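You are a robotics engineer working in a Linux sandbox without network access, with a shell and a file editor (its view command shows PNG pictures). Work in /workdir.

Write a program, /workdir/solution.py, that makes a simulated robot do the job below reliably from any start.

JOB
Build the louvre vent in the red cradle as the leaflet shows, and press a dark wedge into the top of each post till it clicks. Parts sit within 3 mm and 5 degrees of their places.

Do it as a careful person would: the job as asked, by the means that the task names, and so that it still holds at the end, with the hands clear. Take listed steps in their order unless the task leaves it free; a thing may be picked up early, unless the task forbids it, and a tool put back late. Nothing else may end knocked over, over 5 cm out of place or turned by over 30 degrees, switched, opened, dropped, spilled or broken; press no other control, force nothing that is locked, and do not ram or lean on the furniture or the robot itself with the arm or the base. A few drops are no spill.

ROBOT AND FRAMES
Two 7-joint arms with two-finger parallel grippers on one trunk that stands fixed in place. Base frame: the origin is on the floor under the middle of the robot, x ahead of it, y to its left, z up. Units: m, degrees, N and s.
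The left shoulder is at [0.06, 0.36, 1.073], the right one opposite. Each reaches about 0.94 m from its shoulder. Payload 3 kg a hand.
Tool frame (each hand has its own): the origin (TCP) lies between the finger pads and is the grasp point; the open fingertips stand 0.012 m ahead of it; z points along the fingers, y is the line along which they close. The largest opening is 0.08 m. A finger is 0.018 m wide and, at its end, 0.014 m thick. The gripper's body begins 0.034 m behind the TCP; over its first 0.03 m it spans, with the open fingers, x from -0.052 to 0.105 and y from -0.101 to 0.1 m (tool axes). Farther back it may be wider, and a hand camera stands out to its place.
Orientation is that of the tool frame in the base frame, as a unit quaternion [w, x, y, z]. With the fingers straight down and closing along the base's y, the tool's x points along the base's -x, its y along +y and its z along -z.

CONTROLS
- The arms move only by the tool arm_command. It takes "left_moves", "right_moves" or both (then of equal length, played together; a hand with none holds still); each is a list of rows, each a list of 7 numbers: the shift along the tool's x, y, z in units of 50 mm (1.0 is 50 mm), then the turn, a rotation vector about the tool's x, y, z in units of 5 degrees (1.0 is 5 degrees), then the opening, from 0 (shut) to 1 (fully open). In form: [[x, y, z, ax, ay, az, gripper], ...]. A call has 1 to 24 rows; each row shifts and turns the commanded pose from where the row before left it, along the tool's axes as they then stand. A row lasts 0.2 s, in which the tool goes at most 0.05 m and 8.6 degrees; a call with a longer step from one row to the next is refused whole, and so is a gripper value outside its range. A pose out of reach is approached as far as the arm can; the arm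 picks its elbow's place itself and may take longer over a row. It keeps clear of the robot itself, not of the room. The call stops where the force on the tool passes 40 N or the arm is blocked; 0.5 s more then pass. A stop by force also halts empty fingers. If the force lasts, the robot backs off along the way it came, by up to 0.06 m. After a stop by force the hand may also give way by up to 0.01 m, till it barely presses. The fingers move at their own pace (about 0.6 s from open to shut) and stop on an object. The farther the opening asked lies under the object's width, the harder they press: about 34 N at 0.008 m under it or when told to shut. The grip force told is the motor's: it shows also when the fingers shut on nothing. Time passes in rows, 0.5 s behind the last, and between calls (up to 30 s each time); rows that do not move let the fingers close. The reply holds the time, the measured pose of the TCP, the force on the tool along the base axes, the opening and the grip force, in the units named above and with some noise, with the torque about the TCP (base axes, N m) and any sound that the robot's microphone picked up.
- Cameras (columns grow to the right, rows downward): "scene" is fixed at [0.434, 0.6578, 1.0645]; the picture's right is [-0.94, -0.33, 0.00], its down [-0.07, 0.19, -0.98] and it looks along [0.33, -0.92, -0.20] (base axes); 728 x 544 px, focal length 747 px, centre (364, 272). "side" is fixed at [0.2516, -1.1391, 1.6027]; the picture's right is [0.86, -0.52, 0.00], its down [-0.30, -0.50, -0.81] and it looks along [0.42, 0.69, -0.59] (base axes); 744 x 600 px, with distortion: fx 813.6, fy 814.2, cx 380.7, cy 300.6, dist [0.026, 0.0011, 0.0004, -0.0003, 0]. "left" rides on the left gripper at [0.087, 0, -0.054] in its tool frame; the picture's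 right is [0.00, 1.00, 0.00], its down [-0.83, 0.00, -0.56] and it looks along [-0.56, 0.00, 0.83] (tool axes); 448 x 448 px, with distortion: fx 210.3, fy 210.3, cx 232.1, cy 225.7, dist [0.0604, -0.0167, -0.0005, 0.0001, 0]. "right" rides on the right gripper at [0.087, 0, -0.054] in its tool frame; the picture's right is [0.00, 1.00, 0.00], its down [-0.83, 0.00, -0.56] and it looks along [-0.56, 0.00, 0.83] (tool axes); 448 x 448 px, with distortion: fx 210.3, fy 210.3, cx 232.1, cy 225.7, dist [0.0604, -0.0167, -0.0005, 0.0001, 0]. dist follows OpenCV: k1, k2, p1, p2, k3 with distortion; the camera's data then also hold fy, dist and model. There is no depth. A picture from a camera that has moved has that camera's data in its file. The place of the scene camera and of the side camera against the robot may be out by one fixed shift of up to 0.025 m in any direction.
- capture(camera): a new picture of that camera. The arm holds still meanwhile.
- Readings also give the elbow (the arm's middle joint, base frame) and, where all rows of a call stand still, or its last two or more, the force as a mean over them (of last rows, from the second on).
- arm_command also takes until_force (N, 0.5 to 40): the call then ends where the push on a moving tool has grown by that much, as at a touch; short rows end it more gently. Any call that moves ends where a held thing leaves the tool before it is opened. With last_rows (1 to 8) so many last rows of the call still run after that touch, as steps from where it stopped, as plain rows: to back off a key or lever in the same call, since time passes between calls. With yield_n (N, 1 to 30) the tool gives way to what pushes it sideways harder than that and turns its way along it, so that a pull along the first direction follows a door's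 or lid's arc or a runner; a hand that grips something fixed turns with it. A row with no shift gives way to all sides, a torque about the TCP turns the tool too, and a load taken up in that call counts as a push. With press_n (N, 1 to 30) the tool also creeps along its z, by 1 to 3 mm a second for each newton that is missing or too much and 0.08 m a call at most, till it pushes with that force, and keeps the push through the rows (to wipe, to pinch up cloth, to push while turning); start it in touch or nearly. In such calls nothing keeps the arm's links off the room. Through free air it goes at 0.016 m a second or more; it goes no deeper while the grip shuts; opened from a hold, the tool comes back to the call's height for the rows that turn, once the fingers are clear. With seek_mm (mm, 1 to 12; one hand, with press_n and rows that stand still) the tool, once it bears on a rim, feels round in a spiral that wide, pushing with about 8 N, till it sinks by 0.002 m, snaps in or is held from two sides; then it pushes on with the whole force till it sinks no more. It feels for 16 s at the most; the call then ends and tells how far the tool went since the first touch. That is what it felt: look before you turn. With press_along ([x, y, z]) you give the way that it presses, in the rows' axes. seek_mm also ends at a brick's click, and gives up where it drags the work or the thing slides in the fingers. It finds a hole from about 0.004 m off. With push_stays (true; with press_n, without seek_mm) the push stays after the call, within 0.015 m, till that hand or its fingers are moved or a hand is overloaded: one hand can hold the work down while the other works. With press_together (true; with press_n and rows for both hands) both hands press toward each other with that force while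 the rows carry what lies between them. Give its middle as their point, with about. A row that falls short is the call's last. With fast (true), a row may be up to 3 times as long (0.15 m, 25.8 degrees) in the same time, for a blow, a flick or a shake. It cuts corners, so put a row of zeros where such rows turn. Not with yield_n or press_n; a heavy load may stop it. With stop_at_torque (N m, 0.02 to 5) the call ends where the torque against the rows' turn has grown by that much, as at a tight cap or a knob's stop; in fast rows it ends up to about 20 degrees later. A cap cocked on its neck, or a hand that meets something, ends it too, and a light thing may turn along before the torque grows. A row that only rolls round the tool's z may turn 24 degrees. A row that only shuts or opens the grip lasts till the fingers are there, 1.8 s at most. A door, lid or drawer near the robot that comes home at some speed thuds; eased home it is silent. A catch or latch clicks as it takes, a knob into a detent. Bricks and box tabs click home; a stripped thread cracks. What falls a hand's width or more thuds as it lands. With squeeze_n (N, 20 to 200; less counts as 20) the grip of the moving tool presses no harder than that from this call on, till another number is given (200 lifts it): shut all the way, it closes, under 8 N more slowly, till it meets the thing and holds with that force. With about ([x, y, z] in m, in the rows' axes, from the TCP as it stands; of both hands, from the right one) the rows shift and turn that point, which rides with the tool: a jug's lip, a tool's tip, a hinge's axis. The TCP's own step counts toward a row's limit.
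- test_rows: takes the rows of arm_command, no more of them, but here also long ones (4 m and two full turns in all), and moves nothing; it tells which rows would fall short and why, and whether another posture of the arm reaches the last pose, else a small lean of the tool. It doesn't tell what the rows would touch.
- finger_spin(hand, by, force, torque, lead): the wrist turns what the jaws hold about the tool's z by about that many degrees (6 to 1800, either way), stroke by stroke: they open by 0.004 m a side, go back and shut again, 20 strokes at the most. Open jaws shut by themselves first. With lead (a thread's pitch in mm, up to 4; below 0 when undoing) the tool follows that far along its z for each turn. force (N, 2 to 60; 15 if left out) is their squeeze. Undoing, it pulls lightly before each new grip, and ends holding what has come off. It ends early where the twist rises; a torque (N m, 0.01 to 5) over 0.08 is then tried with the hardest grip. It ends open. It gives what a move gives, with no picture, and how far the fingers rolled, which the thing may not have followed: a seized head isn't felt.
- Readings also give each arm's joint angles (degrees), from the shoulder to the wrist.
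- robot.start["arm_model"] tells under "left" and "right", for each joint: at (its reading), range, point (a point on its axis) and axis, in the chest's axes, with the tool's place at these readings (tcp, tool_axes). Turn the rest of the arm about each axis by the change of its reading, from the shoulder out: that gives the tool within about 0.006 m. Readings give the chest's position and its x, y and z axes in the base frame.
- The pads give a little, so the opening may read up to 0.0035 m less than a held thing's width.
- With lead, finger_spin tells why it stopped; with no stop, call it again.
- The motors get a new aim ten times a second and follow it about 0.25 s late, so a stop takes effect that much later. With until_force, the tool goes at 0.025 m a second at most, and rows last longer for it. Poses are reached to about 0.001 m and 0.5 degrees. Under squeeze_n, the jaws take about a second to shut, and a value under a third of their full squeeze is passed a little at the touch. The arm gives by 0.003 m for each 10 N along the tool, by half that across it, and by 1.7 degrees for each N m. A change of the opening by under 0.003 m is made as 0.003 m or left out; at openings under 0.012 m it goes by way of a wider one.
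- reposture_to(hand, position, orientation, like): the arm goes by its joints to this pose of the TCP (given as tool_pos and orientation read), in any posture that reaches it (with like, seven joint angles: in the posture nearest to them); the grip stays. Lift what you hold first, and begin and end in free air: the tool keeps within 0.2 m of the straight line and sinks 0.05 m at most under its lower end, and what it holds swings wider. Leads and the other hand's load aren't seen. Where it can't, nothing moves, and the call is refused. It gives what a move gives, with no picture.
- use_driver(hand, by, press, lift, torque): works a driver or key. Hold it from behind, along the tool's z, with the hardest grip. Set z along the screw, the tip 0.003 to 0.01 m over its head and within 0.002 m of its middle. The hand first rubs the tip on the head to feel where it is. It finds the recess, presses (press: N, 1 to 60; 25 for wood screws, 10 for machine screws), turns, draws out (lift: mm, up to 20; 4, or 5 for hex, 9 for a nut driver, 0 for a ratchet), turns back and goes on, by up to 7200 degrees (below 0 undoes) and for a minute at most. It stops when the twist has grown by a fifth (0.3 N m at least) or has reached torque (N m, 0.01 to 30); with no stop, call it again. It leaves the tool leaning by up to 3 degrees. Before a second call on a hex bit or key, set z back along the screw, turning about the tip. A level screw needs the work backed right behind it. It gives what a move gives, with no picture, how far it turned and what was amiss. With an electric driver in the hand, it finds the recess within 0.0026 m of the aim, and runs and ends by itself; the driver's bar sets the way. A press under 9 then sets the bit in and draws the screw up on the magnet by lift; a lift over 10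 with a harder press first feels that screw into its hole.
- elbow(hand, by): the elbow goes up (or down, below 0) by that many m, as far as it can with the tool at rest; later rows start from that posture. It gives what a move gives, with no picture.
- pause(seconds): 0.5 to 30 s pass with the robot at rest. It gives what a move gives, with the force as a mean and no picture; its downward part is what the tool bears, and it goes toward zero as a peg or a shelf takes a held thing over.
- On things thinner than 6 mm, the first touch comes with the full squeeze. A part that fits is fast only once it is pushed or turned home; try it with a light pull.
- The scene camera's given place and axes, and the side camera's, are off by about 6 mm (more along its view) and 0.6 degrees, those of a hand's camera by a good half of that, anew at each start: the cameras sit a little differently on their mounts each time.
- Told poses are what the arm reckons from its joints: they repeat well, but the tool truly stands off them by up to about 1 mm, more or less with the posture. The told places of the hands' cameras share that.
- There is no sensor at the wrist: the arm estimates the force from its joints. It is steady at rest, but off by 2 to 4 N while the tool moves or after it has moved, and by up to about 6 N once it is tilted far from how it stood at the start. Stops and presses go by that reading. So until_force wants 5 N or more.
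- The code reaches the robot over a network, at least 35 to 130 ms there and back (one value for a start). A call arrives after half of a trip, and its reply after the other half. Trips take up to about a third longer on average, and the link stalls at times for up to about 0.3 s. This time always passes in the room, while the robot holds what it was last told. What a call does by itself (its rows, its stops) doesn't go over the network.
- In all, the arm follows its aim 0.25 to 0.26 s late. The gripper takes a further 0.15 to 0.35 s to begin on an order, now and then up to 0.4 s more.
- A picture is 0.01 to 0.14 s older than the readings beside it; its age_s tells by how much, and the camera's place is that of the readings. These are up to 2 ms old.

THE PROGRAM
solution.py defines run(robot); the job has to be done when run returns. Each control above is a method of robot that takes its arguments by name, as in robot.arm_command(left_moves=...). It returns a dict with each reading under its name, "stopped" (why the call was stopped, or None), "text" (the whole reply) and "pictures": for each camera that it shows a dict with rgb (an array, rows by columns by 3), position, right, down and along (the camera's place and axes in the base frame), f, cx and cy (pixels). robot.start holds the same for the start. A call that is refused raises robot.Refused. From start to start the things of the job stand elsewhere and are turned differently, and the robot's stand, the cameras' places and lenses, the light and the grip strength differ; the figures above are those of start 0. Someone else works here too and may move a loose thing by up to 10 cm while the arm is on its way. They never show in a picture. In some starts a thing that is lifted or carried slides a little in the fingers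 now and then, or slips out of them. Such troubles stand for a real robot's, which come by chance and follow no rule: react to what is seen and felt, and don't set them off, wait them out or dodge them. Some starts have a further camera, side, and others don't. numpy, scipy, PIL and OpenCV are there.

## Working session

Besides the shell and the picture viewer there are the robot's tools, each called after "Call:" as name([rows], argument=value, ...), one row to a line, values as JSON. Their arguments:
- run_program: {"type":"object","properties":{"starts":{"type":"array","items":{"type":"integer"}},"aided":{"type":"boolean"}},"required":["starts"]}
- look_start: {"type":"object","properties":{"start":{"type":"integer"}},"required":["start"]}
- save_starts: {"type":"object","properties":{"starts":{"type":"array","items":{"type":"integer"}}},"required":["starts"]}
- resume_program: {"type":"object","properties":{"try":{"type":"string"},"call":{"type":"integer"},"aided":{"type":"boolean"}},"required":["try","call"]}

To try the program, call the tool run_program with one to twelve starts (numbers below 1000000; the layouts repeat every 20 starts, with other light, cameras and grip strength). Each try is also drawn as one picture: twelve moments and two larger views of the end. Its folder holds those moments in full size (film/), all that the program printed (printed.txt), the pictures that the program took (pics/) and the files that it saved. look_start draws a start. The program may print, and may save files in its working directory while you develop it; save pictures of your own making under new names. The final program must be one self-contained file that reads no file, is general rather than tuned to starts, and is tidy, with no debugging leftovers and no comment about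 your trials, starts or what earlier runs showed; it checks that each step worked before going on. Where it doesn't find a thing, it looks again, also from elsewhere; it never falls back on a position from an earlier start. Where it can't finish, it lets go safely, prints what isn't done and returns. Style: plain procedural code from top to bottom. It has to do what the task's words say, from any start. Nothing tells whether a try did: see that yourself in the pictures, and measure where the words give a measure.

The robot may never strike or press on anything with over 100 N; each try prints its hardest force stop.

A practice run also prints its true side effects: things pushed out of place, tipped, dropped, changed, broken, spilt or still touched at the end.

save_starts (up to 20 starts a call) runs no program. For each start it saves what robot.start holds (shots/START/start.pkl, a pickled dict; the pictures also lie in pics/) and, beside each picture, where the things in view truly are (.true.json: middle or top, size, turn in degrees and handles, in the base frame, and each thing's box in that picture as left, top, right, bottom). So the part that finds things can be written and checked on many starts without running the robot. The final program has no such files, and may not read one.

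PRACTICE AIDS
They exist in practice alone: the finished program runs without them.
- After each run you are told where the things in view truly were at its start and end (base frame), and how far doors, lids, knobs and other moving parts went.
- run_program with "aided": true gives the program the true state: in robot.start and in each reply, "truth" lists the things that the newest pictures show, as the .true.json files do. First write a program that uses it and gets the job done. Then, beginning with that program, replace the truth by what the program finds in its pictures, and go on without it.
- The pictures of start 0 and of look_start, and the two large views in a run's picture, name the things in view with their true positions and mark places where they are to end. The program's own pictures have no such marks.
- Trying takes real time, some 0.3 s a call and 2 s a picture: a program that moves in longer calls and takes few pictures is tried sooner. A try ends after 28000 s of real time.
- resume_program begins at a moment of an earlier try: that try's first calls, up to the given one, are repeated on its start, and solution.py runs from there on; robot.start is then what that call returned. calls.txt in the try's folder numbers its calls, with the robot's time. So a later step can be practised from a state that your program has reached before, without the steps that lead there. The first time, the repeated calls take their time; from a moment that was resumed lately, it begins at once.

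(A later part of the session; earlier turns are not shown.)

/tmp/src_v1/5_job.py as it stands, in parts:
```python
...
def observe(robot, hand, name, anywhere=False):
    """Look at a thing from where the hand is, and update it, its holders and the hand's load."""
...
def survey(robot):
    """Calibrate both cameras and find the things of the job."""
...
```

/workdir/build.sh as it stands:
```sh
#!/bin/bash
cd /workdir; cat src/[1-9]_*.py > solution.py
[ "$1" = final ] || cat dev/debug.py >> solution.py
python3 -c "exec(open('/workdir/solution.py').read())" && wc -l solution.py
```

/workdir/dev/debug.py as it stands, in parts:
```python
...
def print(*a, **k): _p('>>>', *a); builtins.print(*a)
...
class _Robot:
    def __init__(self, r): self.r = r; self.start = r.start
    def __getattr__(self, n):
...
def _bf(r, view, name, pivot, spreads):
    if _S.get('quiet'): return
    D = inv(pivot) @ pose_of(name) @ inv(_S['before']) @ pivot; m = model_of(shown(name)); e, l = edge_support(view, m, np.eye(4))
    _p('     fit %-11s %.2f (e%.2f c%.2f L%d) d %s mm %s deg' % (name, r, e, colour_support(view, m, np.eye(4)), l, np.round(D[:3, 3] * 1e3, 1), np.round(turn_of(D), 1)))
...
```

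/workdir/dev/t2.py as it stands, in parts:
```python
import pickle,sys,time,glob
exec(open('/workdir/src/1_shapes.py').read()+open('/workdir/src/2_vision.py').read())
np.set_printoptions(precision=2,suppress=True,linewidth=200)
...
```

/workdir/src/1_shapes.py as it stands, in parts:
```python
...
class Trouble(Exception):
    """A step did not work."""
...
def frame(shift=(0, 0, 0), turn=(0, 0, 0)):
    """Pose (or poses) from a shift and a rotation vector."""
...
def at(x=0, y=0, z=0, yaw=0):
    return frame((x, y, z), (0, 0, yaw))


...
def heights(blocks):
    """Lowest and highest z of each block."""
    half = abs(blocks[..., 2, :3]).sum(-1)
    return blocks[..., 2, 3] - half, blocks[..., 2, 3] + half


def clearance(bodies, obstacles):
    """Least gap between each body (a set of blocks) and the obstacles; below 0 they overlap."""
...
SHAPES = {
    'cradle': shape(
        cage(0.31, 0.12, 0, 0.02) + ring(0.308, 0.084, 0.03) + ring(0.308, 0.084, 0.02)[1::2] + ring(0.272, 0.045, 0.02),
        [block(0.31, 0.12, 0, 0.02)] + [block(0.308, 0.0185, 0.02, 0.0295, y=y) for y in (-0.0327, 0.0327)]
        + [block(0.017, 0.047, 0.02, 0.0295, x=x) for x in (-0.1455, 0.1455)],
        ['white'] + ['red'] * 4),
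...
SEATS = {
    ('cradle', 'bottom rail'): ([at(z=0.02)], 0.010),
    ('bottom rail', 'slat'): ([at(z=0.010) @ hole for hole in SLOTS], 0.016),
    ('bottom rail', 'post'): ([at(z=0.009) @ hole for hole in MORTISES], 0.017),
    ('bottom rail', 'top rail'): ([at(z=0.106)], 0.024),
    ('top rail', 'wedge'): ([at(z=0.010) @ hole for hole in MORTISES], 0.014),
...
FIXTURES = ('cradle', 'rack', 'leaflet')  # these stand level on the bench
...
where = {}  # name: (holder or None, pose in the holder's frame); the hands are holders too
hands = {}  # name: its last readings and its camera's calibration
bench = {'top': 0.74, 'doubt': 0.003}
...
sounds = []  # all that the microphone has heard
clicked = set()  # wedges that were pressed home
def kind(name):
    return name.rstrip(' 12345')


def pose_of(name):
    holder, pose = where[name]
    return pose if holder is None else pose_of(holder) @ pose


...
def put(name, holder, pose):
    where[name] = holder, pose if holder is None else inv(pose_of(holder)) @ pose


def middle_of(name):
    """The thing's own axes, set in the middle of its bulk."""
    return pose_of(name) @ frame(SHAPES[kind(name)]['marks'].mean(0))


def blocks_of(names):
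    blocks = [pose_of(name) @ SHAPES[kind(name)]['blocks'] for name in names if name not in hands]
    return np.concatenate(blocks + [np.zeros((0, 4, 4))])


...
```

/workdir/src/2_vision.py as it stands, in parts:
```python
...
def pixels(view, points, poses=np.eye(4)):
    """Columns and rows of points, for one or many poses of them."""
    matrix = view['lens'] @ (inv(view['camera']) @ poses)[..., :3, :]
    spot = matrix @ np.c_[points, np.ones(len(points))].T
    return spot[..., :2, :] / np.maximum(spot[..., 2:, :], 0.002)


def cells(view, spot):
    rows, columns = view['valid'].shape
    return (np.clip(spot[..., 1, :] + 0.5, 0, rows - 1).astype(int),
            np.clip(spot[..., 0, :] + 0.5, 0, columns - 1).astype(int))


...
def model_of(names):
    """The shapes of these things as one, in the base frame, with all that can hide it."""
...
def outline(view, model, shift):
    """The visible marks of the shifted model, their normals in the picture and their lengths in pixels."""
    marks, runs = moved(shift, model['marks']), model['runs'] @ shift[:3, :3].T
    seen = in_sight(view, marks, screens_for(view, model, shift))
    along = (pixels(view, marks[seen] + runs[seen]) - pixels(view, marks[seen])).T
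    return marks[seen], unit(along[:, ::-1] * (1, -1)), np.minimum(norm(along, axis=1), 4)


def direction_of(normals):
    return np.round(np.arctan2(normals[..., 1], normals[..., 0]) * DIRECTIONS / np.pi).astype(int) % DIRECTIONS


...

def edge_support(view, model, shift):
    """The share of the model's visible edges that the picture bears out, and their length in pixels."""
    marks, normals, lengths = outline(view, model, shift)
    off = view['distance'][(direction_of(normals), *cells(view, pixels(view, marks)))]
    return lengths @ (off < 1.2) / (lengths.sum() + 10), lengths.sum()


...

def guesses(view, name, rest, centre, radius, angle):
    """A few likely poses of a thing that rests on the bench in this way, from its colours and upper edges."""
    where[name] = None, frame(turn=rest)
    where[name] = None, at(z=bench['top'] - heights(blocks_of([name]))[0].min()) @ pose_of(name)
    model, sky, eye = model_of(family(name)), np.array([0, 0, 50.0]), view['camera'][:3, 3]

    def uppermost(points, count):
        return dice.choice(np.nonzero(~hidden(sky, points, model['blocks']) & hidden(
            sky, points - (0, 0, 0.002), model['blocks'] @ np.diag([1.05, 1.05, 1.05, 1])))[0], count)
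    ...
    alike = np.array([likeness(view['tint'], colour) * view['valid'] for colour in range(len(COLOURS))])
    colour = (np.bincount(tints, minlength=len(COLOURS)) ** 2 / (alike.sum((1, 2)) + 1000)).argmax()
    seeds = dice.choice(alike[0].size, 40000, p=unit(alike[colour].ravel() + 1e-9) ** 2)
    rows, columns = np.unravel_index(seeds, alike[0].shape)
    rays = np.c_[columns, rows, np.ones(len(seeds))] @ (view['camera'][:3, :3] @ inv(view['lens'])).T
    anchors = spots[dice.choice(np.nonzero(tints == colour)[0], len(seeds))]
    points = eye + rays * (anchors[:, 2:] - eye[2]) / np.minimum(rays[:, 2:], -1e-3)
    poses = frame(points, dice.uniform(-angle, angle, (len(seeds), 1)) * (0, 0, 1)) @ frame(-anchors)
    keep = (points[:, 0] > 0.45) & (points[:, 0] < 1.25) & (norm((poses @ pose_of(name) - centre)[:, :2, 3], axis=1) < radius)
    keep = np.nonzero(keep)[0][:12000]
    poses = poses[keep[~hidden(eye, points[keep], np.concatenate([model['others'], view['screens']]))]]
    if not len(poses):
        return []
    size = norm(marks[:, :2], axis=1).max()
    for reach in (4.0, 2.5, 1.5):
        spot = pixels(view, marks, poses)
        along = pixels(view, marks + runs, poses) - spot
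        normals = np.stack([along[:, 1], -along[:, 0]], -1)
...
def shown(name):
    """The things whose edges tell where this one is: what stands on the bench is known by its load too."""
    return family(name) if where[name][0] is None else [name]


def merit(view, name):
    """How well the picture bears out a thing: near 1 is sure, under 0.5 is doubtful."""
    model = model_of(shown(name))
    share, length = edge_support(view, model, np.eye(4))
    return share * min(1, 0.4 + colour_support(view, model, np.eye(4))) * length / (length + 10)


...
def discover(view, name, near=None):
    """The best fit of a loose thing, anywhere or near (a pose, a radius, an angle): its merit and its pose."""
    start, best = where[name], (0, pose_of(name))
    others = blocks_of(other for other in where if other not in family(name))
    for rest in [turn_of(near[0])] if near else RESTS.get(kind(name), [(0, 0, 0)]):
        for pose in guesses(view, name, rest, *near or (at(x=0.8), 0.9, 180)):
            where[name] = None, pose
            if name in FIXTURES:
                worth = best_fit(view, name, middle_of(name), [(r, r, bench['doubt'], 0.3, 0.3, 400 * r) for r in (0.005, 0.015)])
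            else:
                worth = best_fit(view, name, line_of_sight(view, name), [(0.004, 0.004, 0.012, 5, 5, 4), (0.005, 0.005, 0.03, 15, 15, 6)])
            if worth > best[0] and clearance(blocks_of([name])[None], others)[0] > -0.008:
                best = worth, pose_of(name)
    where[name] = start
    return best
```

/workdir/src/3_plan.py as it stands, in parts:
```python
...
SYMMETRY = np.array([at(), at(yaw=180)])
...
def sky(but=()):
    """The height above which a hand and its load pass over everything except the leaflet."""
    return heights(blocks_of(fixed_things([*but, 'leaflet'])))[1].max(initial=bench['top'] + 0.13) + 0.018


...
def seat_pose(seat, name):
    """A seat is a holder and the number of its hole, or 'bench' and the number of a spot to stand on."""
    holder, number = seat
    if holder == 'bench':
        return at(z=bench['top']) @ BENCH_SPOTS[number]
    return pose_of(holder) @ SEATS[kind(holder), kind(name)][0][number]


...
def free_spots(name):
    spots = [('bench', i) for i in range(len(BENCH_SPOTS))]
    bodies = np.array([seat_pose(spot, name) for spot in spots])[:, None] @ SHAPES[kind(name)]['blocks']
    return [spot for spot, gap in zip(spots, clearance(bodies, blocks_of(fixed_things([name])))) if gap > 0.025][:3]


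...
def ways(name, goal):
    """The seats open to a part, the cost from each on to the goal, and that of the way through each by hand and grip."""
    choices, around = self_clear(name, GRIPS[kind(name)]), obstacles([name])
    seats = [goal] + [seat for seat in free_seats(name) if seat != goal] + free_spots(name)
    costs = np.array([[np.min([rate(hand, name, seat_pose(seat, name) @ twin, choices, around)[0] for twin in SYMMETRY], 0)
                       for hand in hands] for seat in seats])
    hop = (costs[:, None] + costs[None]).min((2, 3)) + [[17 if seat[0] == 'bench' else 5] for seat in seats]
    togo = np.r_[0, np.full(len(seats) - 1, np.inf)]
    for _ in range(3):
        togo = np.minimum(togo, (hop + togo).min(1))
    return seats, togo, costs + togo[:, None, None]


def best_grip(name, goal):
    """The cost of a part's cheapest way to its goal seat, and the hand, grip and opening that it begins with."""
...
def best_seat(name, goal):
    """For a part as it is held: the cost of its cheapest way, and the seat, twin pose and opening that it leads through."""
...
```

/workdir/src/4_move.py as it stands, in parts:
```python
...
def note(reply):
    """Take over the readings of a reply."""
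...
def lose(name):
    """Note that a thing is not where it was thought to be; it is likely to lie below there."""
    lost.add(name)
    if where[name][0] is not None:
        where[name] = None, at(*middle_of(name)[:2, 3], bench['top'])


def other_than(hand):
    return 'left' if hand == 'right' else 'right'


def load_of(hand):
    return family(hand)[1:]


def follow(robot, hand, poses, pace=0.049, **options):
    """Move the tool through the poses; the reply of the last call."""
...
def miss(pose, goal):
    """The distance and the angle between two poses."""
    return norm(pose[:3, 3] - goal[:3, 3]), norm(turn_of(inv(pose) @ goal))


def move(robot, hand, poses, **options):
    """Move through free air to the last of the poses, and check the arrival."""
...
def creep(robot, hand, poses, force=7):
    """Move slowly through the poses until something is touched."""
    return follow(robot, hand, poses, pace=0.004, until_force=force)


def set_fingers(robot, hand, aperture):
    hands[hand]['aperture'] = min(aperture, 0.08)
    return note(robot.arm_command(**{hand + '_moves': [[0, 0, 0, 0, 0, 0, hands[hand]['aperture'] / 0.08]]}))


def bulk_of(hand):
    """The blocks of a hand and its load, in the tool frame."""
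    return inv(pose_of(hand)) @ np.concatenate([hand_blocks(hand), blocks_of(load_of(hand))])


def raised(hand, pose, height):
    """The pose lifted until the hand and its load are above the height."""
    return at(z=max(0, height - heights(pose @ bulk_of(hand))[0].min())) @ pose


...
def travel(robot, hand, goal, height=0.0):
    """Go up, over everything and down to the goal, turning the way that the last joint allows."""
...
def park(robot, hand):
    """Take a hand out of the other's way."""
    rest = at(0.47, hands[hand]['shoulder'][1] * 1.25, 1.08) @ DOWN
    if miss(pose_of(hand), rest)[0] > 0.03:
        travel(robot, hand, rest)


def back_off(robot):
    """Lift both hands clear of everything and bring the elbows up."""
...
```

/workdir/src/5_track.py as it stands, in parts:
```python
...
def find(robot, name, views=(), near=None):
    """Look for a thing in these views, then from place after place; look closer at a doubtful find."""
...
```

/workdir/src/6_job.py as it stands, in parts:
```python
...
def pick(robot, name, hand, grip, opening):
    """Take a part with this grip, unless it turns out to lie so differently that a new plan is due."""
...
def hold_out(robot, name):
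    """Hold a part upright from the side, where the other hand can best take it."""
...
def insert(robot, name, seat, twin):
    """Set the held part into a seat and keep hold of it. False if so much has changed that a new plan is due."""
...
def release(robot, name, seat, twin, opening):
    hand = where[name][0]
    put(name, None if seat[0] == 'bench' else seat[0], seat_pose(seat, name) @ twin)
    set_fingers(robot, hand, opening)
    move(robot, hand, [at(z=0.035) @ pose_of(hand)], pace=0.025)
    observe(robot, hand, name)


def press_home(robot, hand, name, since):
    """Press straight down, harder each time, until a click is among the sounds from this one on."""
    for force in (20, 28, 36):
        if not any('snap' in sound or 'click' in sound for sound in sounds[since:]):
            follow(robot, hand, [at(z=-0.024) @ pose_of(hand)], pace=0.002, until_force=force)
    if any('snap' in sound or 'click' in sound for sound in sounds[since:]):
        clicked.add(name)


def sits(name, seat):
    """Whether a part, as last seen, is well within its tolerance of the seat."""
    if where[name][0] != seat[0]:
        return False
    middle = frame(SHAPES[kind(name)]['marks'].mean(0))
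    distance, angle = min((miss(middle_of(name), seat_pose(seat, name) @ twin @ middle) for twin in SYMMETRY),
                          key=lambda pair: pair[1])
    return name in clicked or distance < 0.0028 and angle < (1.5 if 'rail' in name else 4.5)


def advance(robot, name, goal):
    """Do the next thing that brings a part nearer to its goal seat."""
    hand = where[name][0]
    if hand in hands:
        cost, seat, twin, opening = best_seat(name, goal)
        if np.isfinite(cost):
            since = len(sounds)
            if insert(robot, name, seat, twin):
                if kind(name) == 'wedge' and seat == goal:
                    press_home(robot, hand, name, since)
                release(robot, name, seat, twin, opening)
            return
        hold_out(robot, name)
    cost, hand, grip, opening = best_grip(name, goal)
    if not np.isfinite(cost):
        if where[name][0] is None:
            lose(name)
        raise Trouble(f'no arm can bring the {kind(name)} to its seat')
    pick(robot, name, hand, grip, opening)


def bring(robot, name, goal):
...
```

```bash
cd /workdir && grep -h "end_up" runs/009_start2[358]/log.txt runs/009_start32/log.txt runs/010*/log.txt | tr -s ' ' | tr '\n' ';' | cut -c1-2500; echo; grep -n -A22 "INSERT.*wedge" runs/010_start36/log.txt | cut -c1-150 | head -60
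```

```text
 end_up [0.86, 0.78, 0.75, 0.46] ; end_up [0.9, 0.72, 0.8, 0.45] ; end_up [0.7, 0.48, 0.71, 0.19] ;

338:INSERT 198 t=381 wedge 2 ('top rail', 1)
339-    travel 199 right [ 0.869 -0.141  0.94 ] q [7.3, 54.9, 11.2, 60.1, -0.7, 46.7, -25.2] est [  0.69   47.075 -29.908]
340-   look 200 right t=384 faint 17
341-     fit wedge 2     0.59 (e0.84 c0.33 L228) d [ 0.5 -0.   0.1] mm [-0.   0.1 -0. ] deg
342-     fit cradle      0.92 (e0.93 c0.81 L1045) d [-0.7 -1.1 -0.9] mm [-0.3 -0.1 -0.1] deg
343-     discover cradle right 0.04 [0.9010 -0.1566 0.7419|0.1 -0.6 90.8]
344-     fit top rail    0.94 (e0.95 c0.91 L784) d [0.  0.  0.1] mm [-0.  -0.1  0. ] deg
345-   look 201 right t=384 faint 17
346-     fit wedge 2     0.55 (e0.78 c0.33 L256) d [-0.1  0.3 -0.1] mm [-0.1  0.   0.1] deg
347-     fit cradle      0.87 (e0.88 c0.81 L1046) d [ 0.2  0.3 -0.7] mm [-0.4 -0.2 -0. ] deg
348-     fit top rail    0.92 (e0.93 c0.91 L785) d [0. 0. 0.] mm [ 0.  -0.1  0. ] deg
349-    follow 202 right err [-0.4  0.1  5.2] [-0.1 -0.  -0.1] F [-2.   0.1 -0.9] o 0.0192 TOUCH
350-   look 203 right t=392 faint 15
351-     fit wedge 2     0.40 (e0.72 c0.20 L124) d [-0.1 -0.2 -0.2] mm [ 0.   7.6 -0.1] deg
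352-      HEARD snap
353-    follow 204 right err [ 0.9  0.4 22.7] [ 0.1 -0.3 -0.1] F [-2.2  0.2  2.9] o 0.0192 TOUCH
354-    fingers right 0.041999999999999996 -> 0.0423 0.0 [-2.   1.4 -0.8]
355-   look 207 right t=397 faint 17
356-     fit cradle      0.88 (e0.89 c0.84 L1154) d [-0.6  0.2 -0.4] mm [-0.3 -0.1 -0. ] deg
357-     fit wedge 2     0.72 (e0.84 c0.50 L186) d [ 0.  -0.   0.4] mm [ 0.  -0.1  0. ] deg
358-PICK 207 t=397 wedge 1 right w20 lean 0 x0 open 0.042 [0.6805 0.1019 0.7585|0.4 0.3 -93.4]
359-    travel 208 right [0.68  0.102 0.939] q [26.7, 51.6, 16.8, 61.0, -14.1, 68.9, -44.5] est [  0.687  68.013 -50.293]
360-   look 209 right t=400 faint 17
--
370:INSERT 215 t=408 wedge 1 ('top rail', 0)
371-    travel 216 right [ 0.691 -0.28   0.958] q [2.4, 22.0, 5.3, 105.9, -2.6, 52.4, -28.7] est [  0.556  52.409 -30.193]
372-   look 217 right t=412 faint 16
373-     fit wedge 1     0.52 (e0.77 c0.30 L269) d [ 0.1 -0.3  0.2] mm [ 0.1  0.  -0. ] deg
374-     fit cradle      0.82 (e0.83 c0.71 L1942) d [0.4 1.4 0.5] mm [-0.1 -0.3  0.2] deg
375-     discover cradle right 0.83 [0.7810 -0.2105 0.7404|-0.1 -0.4 37.7]
376-   look 218 right t=412 faint 16
377-     fit wedge 1     0.52 (e0.76 c0.30 L269) d [-0.2 -0.  -0.2] mm [ 0. -0. -0.] deg
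378-     fit cradle      0.81 (e0.81 c0.70 L1930) d [0.5 0.8 0.5] mm [-0.  -0.3  0. ] deg
379-    follow 219 right err [ 0.8  0.6 16.1] [ 0.1 -0.3 -0.1] F [-1.3  1.5  2.2] o 0.0192 TOUCH
380-      HEARD snap
381-    feel [  0.1  -0.6 -12.3] F [-1.8  1.4 -0.3] it sank and bears again, or is held from two sides; the comm
382-   look 221 right t=423 faint 15
383-     fit wedge 1     0.42 (e0.60 c0.33 L173) d [0.2 0.1 0.3] mm [-0.   0.1 -0. ] deg
384-    fingers right 0.041999999999999996 -> 0.0423 0.0 [-1.7  1.5 -0.7]
385-   look 224 right t=426 faint 16
386-     fit cradle      0.86 (e0.86 c0.75 L2550) d [ 0.1 -0.1  0.4] mm [ 0.  -0.3  0. ] deg
387-     fit wedge 1     0.75 (e0.89 c0.50 L152) d [ 0.  -0.1 -0.1] mm [ 0.1 -0.  -0. ] deg
388-    travel 225 right [ 0.47 -0.45  1.08] q [-8.3, -23.0, -3.9, 141.2, -1.5, 61.5, -11.3] est [  0.394  61.517 -12.863]
389->>> The vent is built.
390-  END left None 
391-  END right None 
392-  END leaflet None [0.9792 -0.2459 0.7817|-0.0 -0.0 -89.8]
```

```bash
cd /workdir && python3 - <<'E'
import re
def sub(f,a,b):
    s=open(f).read();assert s.count(a)==1,(f,a,s.count(a));open(f,'w').write(s.replace(a,b))
sub('src/2_vision.py','''def edge_support(view, model, shift):
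    """The share of the model's visible edges that the picture bears out, and their length in pixels."""
    marks, normals, lengths = outline(view, model, shift)
    off = view['distance'][(direction_of(normals), *cells(view, pixels(view, marks)))]
    return lengths @ (off < 1.2) / (lengths.sum() + 10), lengths.sum()
''','''def edge_support(view, model, shift):
    """The share of the visible edges that the picture bears out; their length in pixels, and that across the rest."""
    marks, normals, lengths = outline(view, model, shift)
    borne = lengths * (view['distance'][(direction_of(normals), *cells(view, pixels(view, marks)))] < 1.2)
    return borne.sum() / (lengths.sum() + 10), lengths.sum(), np.linalg.eigvalsh(normals.T * borne @ normals)[0]
''')
sub('src/2_vision.py',"    share, length = edge_support(view, model, np.eye(4))","    share, length, _ = edge_support(view, model, np.eye(4))")
sub('src/2_vision.py','''            if worth > best[0] and clearance(blocks_of([name])[None], others)[0] > -0.008:
''','''            worth *= min(1, edge_support(view, model_of(shown(name)), np.eye(4))[2] / 6)
            if worth > best[0] and on_bench(middle_of(name)[:3, 3]) and clearance(blocks_of([name])[None], others)[0] > -0.008:
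''')
sub('src/2_vision.py','''    keep = (points[:, 0] > 0.45) & (points[:, 0] < 1.25) & (norm((poses @ pose_of(name) - centre)[:, :2, 3], axis=1) < radius)
''','''    keep = on_bench(points) & (norm((poses @ pose_of(name) - centre)[:, :2, 3], axis=1) < radius)
''')
sub('src/2_vision.py','''def guesses(view''','''def on_bench(points):
    return (abs(points[..., 0] - 0.79) < 0.35) & (abs(points[..., 1]) < 0.74)


def guesses(view''')
sub('dev/debug.py',"e, l = edge_support","e, l, _ = edge_support")
s=open('src/6_job.py').read()
i=s.index('def press_home');
s=s[:i]+'''def press_home(robot, hand, name, since):
    """Press straight down, harder each time, until a click is among the sounds from this one on."""
    for force in (20, 28, 36):
        if not any('snap' in sound or 'click' in sound for sound in sounds[since:]):
            follow(robot, hand, [at(z=-0.024) @ pose_of(hand)], pace=0.002, until_force=force)
    if any('snap' in sound or 'click' in sound for sound in sounds[since:]):
        clicked.add(name)


def press_again(robot, name, hand, grip):
    """Press a wedge that has not clicked yet with the tips of the shut fingers."""
    park(robot, other_than(hand))
    hands[hand]['aperture'] = 0
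    travel(robot, hand, at(z=0.03) @ pose_of(name) @ grip[0])
    press_home(robot, hand, name, len(sounds))
    move(robot, hand, [at(z=0.04) @ pose_of(hand)], pace=0.02)
    set_fingers(robot, hand, 0.06)
    observe(robot, hand, name)
    if name not in clicked:
        raise Trouble('the wedge has not clicked')


def is_in(name, seat):
    """Whether a part, as last seen, is well within its tolerance of the seat."""
    if where[name][0] != seat[0]:
        return False
    middle = frame(SHAPES[kind(name)]['marks'].mean(0))
    distance, angle = min((miss(middle_of(name), seat_pose(seat, name) @ twin @ middle) for twin in SYMMETRY),
                          key=lambda pair: pair[1])
    if kind(name) == 'wedge':
        return distance < 0.012
    return distance < 0.0028 and angle < (1.5 if 'rail' in name else 4.5)


def sits(name, seat):
    return is_in(name, seat) and (kind(name) != 'wedge' or name in clicked)


def advance(robot, name, goal):
    """Do the next thing that brings a part nearer to its goal seat."""
    hand = where[name][0]
    if hand in hands:
        cost, seat, twin, opening = best_seat(name, goal)
        if np.isfinite(cost):
            since = len(sounds)
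            if insert(robot, name, seat, twin):
                if kind(name) == 'wedge' and seat == goal:
                    press_home(robot, hand, name, since)
                release(robot, name, seat, twin, opening)
            return
        hold_out(robot, name)
    cost, hand, grip, opening = best_grip(name, goal)
    if not np.isfinite(cost):
        if where[name][0] is None:
            lose(name)
        raise Trouble(f'no arm can bring the {kind(name)} to its seat')
    if is_in(name, goal):
        press_again(robot, name, hand, grip)
    else:
        pick(robot, name, hand, grip, opening)


def bring(robot, name, goal):
    """Carry a part to its seat, hop by hop, and see that it sits."""
    troubles = handled = 0
    for _ in range(30):
        try:
            if handled < troubles:
                handled = troubles
                back_off(robot)
            for thing in sorted(lost, key=lambda thing: thing not in FIXTURES):
                find(robot, thing, near=(pose_of(thing), 0.4, 85) if thing in FIXTURES else None)
            if sits(name, goal):
                return
            advance(robot, name, goal)
        except Trouble as trouble:
            print(trouble)
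            troubles += 1
            if troubles > 6:
                break
    raise Trouble(f'the {kind(name)} does not come to sit')


def let_go(robot, hand):
    """Set down what a hand still holds on a free spot of the bench, and take the hand clear."""
    for name in load_of(hand):
        park(robot, other_than(hand))
        spot = seat_pose((free_spots(name) or [('bench', 0)])[0], name)
        travel(robot, hand, raised(hand, at(*(spot - middle_of(name))[:2, 3]) @ pose_of(hand), sky()))
        drop = heights(pose_of(hand) @ bulk_of(hand))[0].min() - bench['top']
        creep(robot, hand, [at(z=-drop - 0.01) @ pose_of(hand)])
        put(name, None, pose_of(name))
        set_fingers(robot, hand, 0.08)
    park(robot, hand)


# ---------------------------------------------------------------- the job

STEPS = [('cradle', 'bottom rail'), ('bottom rail', 'slat'), ('bottom rail', 'post'),
         ('bottom rail', 'top rail'), ('top rail', 'wedge')]


def unfilled(holder, part):
    """The holder's seats for this kind of part that are not yet filled, and the parts that are left for them."""
    seats = [(holder, i) for i in range(len(SEATS[holder, part][0]))]
    parts = [name for name in where if kind(name) == part]
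    return ([seat for seat in seats if not any(sits(name, seat) for name in parts)],
            [name for name in parts if not any(sits(name, seat) for seat in seats)])


def fill(robot, holder, part):
    """Fill all the holder's seats for this kind of part, the hardest to reach first."""
    for _ in range(8):
        goals, parts = unfilled(holder, part)
        if not goals:
            return
        options = [min((best_grip(name, goal)[0], name, goal) for name in parts) for goal in goals]
        bring(robot, *max(options, key=lambda option: option[0] if option[0] < 16 else -option[0])[1:])
    raise Trouble(f'a {part} does not stay in its seat')


def run(robot):
    start = robot.start
    for hand in ('left', 'right'):
        chest = np.array(start['chest position']) + np.array(start['arm_model'][hand]['point'][1]) @ start['chest axes']
        hands[hand] = {'shoulder': chest, 'aperture': 0.08, 'mount': np.eye(4), 'green': np.zeros(3)}
    note(start)
    steps = list(STEPS)
    try:
        survey(robot)
        while steps:
            fill(robot, *steps[0])
            del steps[0]
        print('The vent is built.')
    except (Trouble, robot.Refused) as trouble:
        print(f'Not done, because {trouble}:', ', '.join(f'{part} on {holder}' for holder, part in steps))
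    for hand in sorted(hands, key=load_of, reverse=True):
        try:
            let_go(robot, hand)
        except (Trouble, robot.Refused) as trouble:
            print(trouble)
'''
open('src/6_job.py','w').write(s)
sub('dev/debug.py',"self.start = r.start","self.start = r.start; self.Refused = r.Refused")
E
./build.sh
```

```text
1399 solution.py
```

```bash
cd /workdir && python3 - <<'E'
def sub(f,a,b):
    s=open(f).read();assert s.count(a)==1,(f,a,s.count(a));open(f,'w').write(s.replace(a,b))
sub('src/3_plan.py',"if seat != goal] + free_spots(name)","if seat != goal and seat[0] != 'top rail'] + free_spots(name)")
E
./build.sh; python3 dev/t6.py 15
```

```text
1399 solution.py
-- 15 cradle [ 0.75 -0.11] -65 rack [0.77 0.22] leaf [ 1.   -0.19]
   R44/+0@0(1) | L40/+0(7)>bo4+R40/+0(1) L40/+0(7)>bo4+R40/+0(1) L40/+0(7)>bo4+R40/+0(1) L40/-28(5) L40/+0(2) | R44/-28(4) L44/-90(9)>air+R44/+0(1) | R44/-8@40(3) | L20/+0(1) L7/+0(20)>be3+R20/-12(2) |  7s
```

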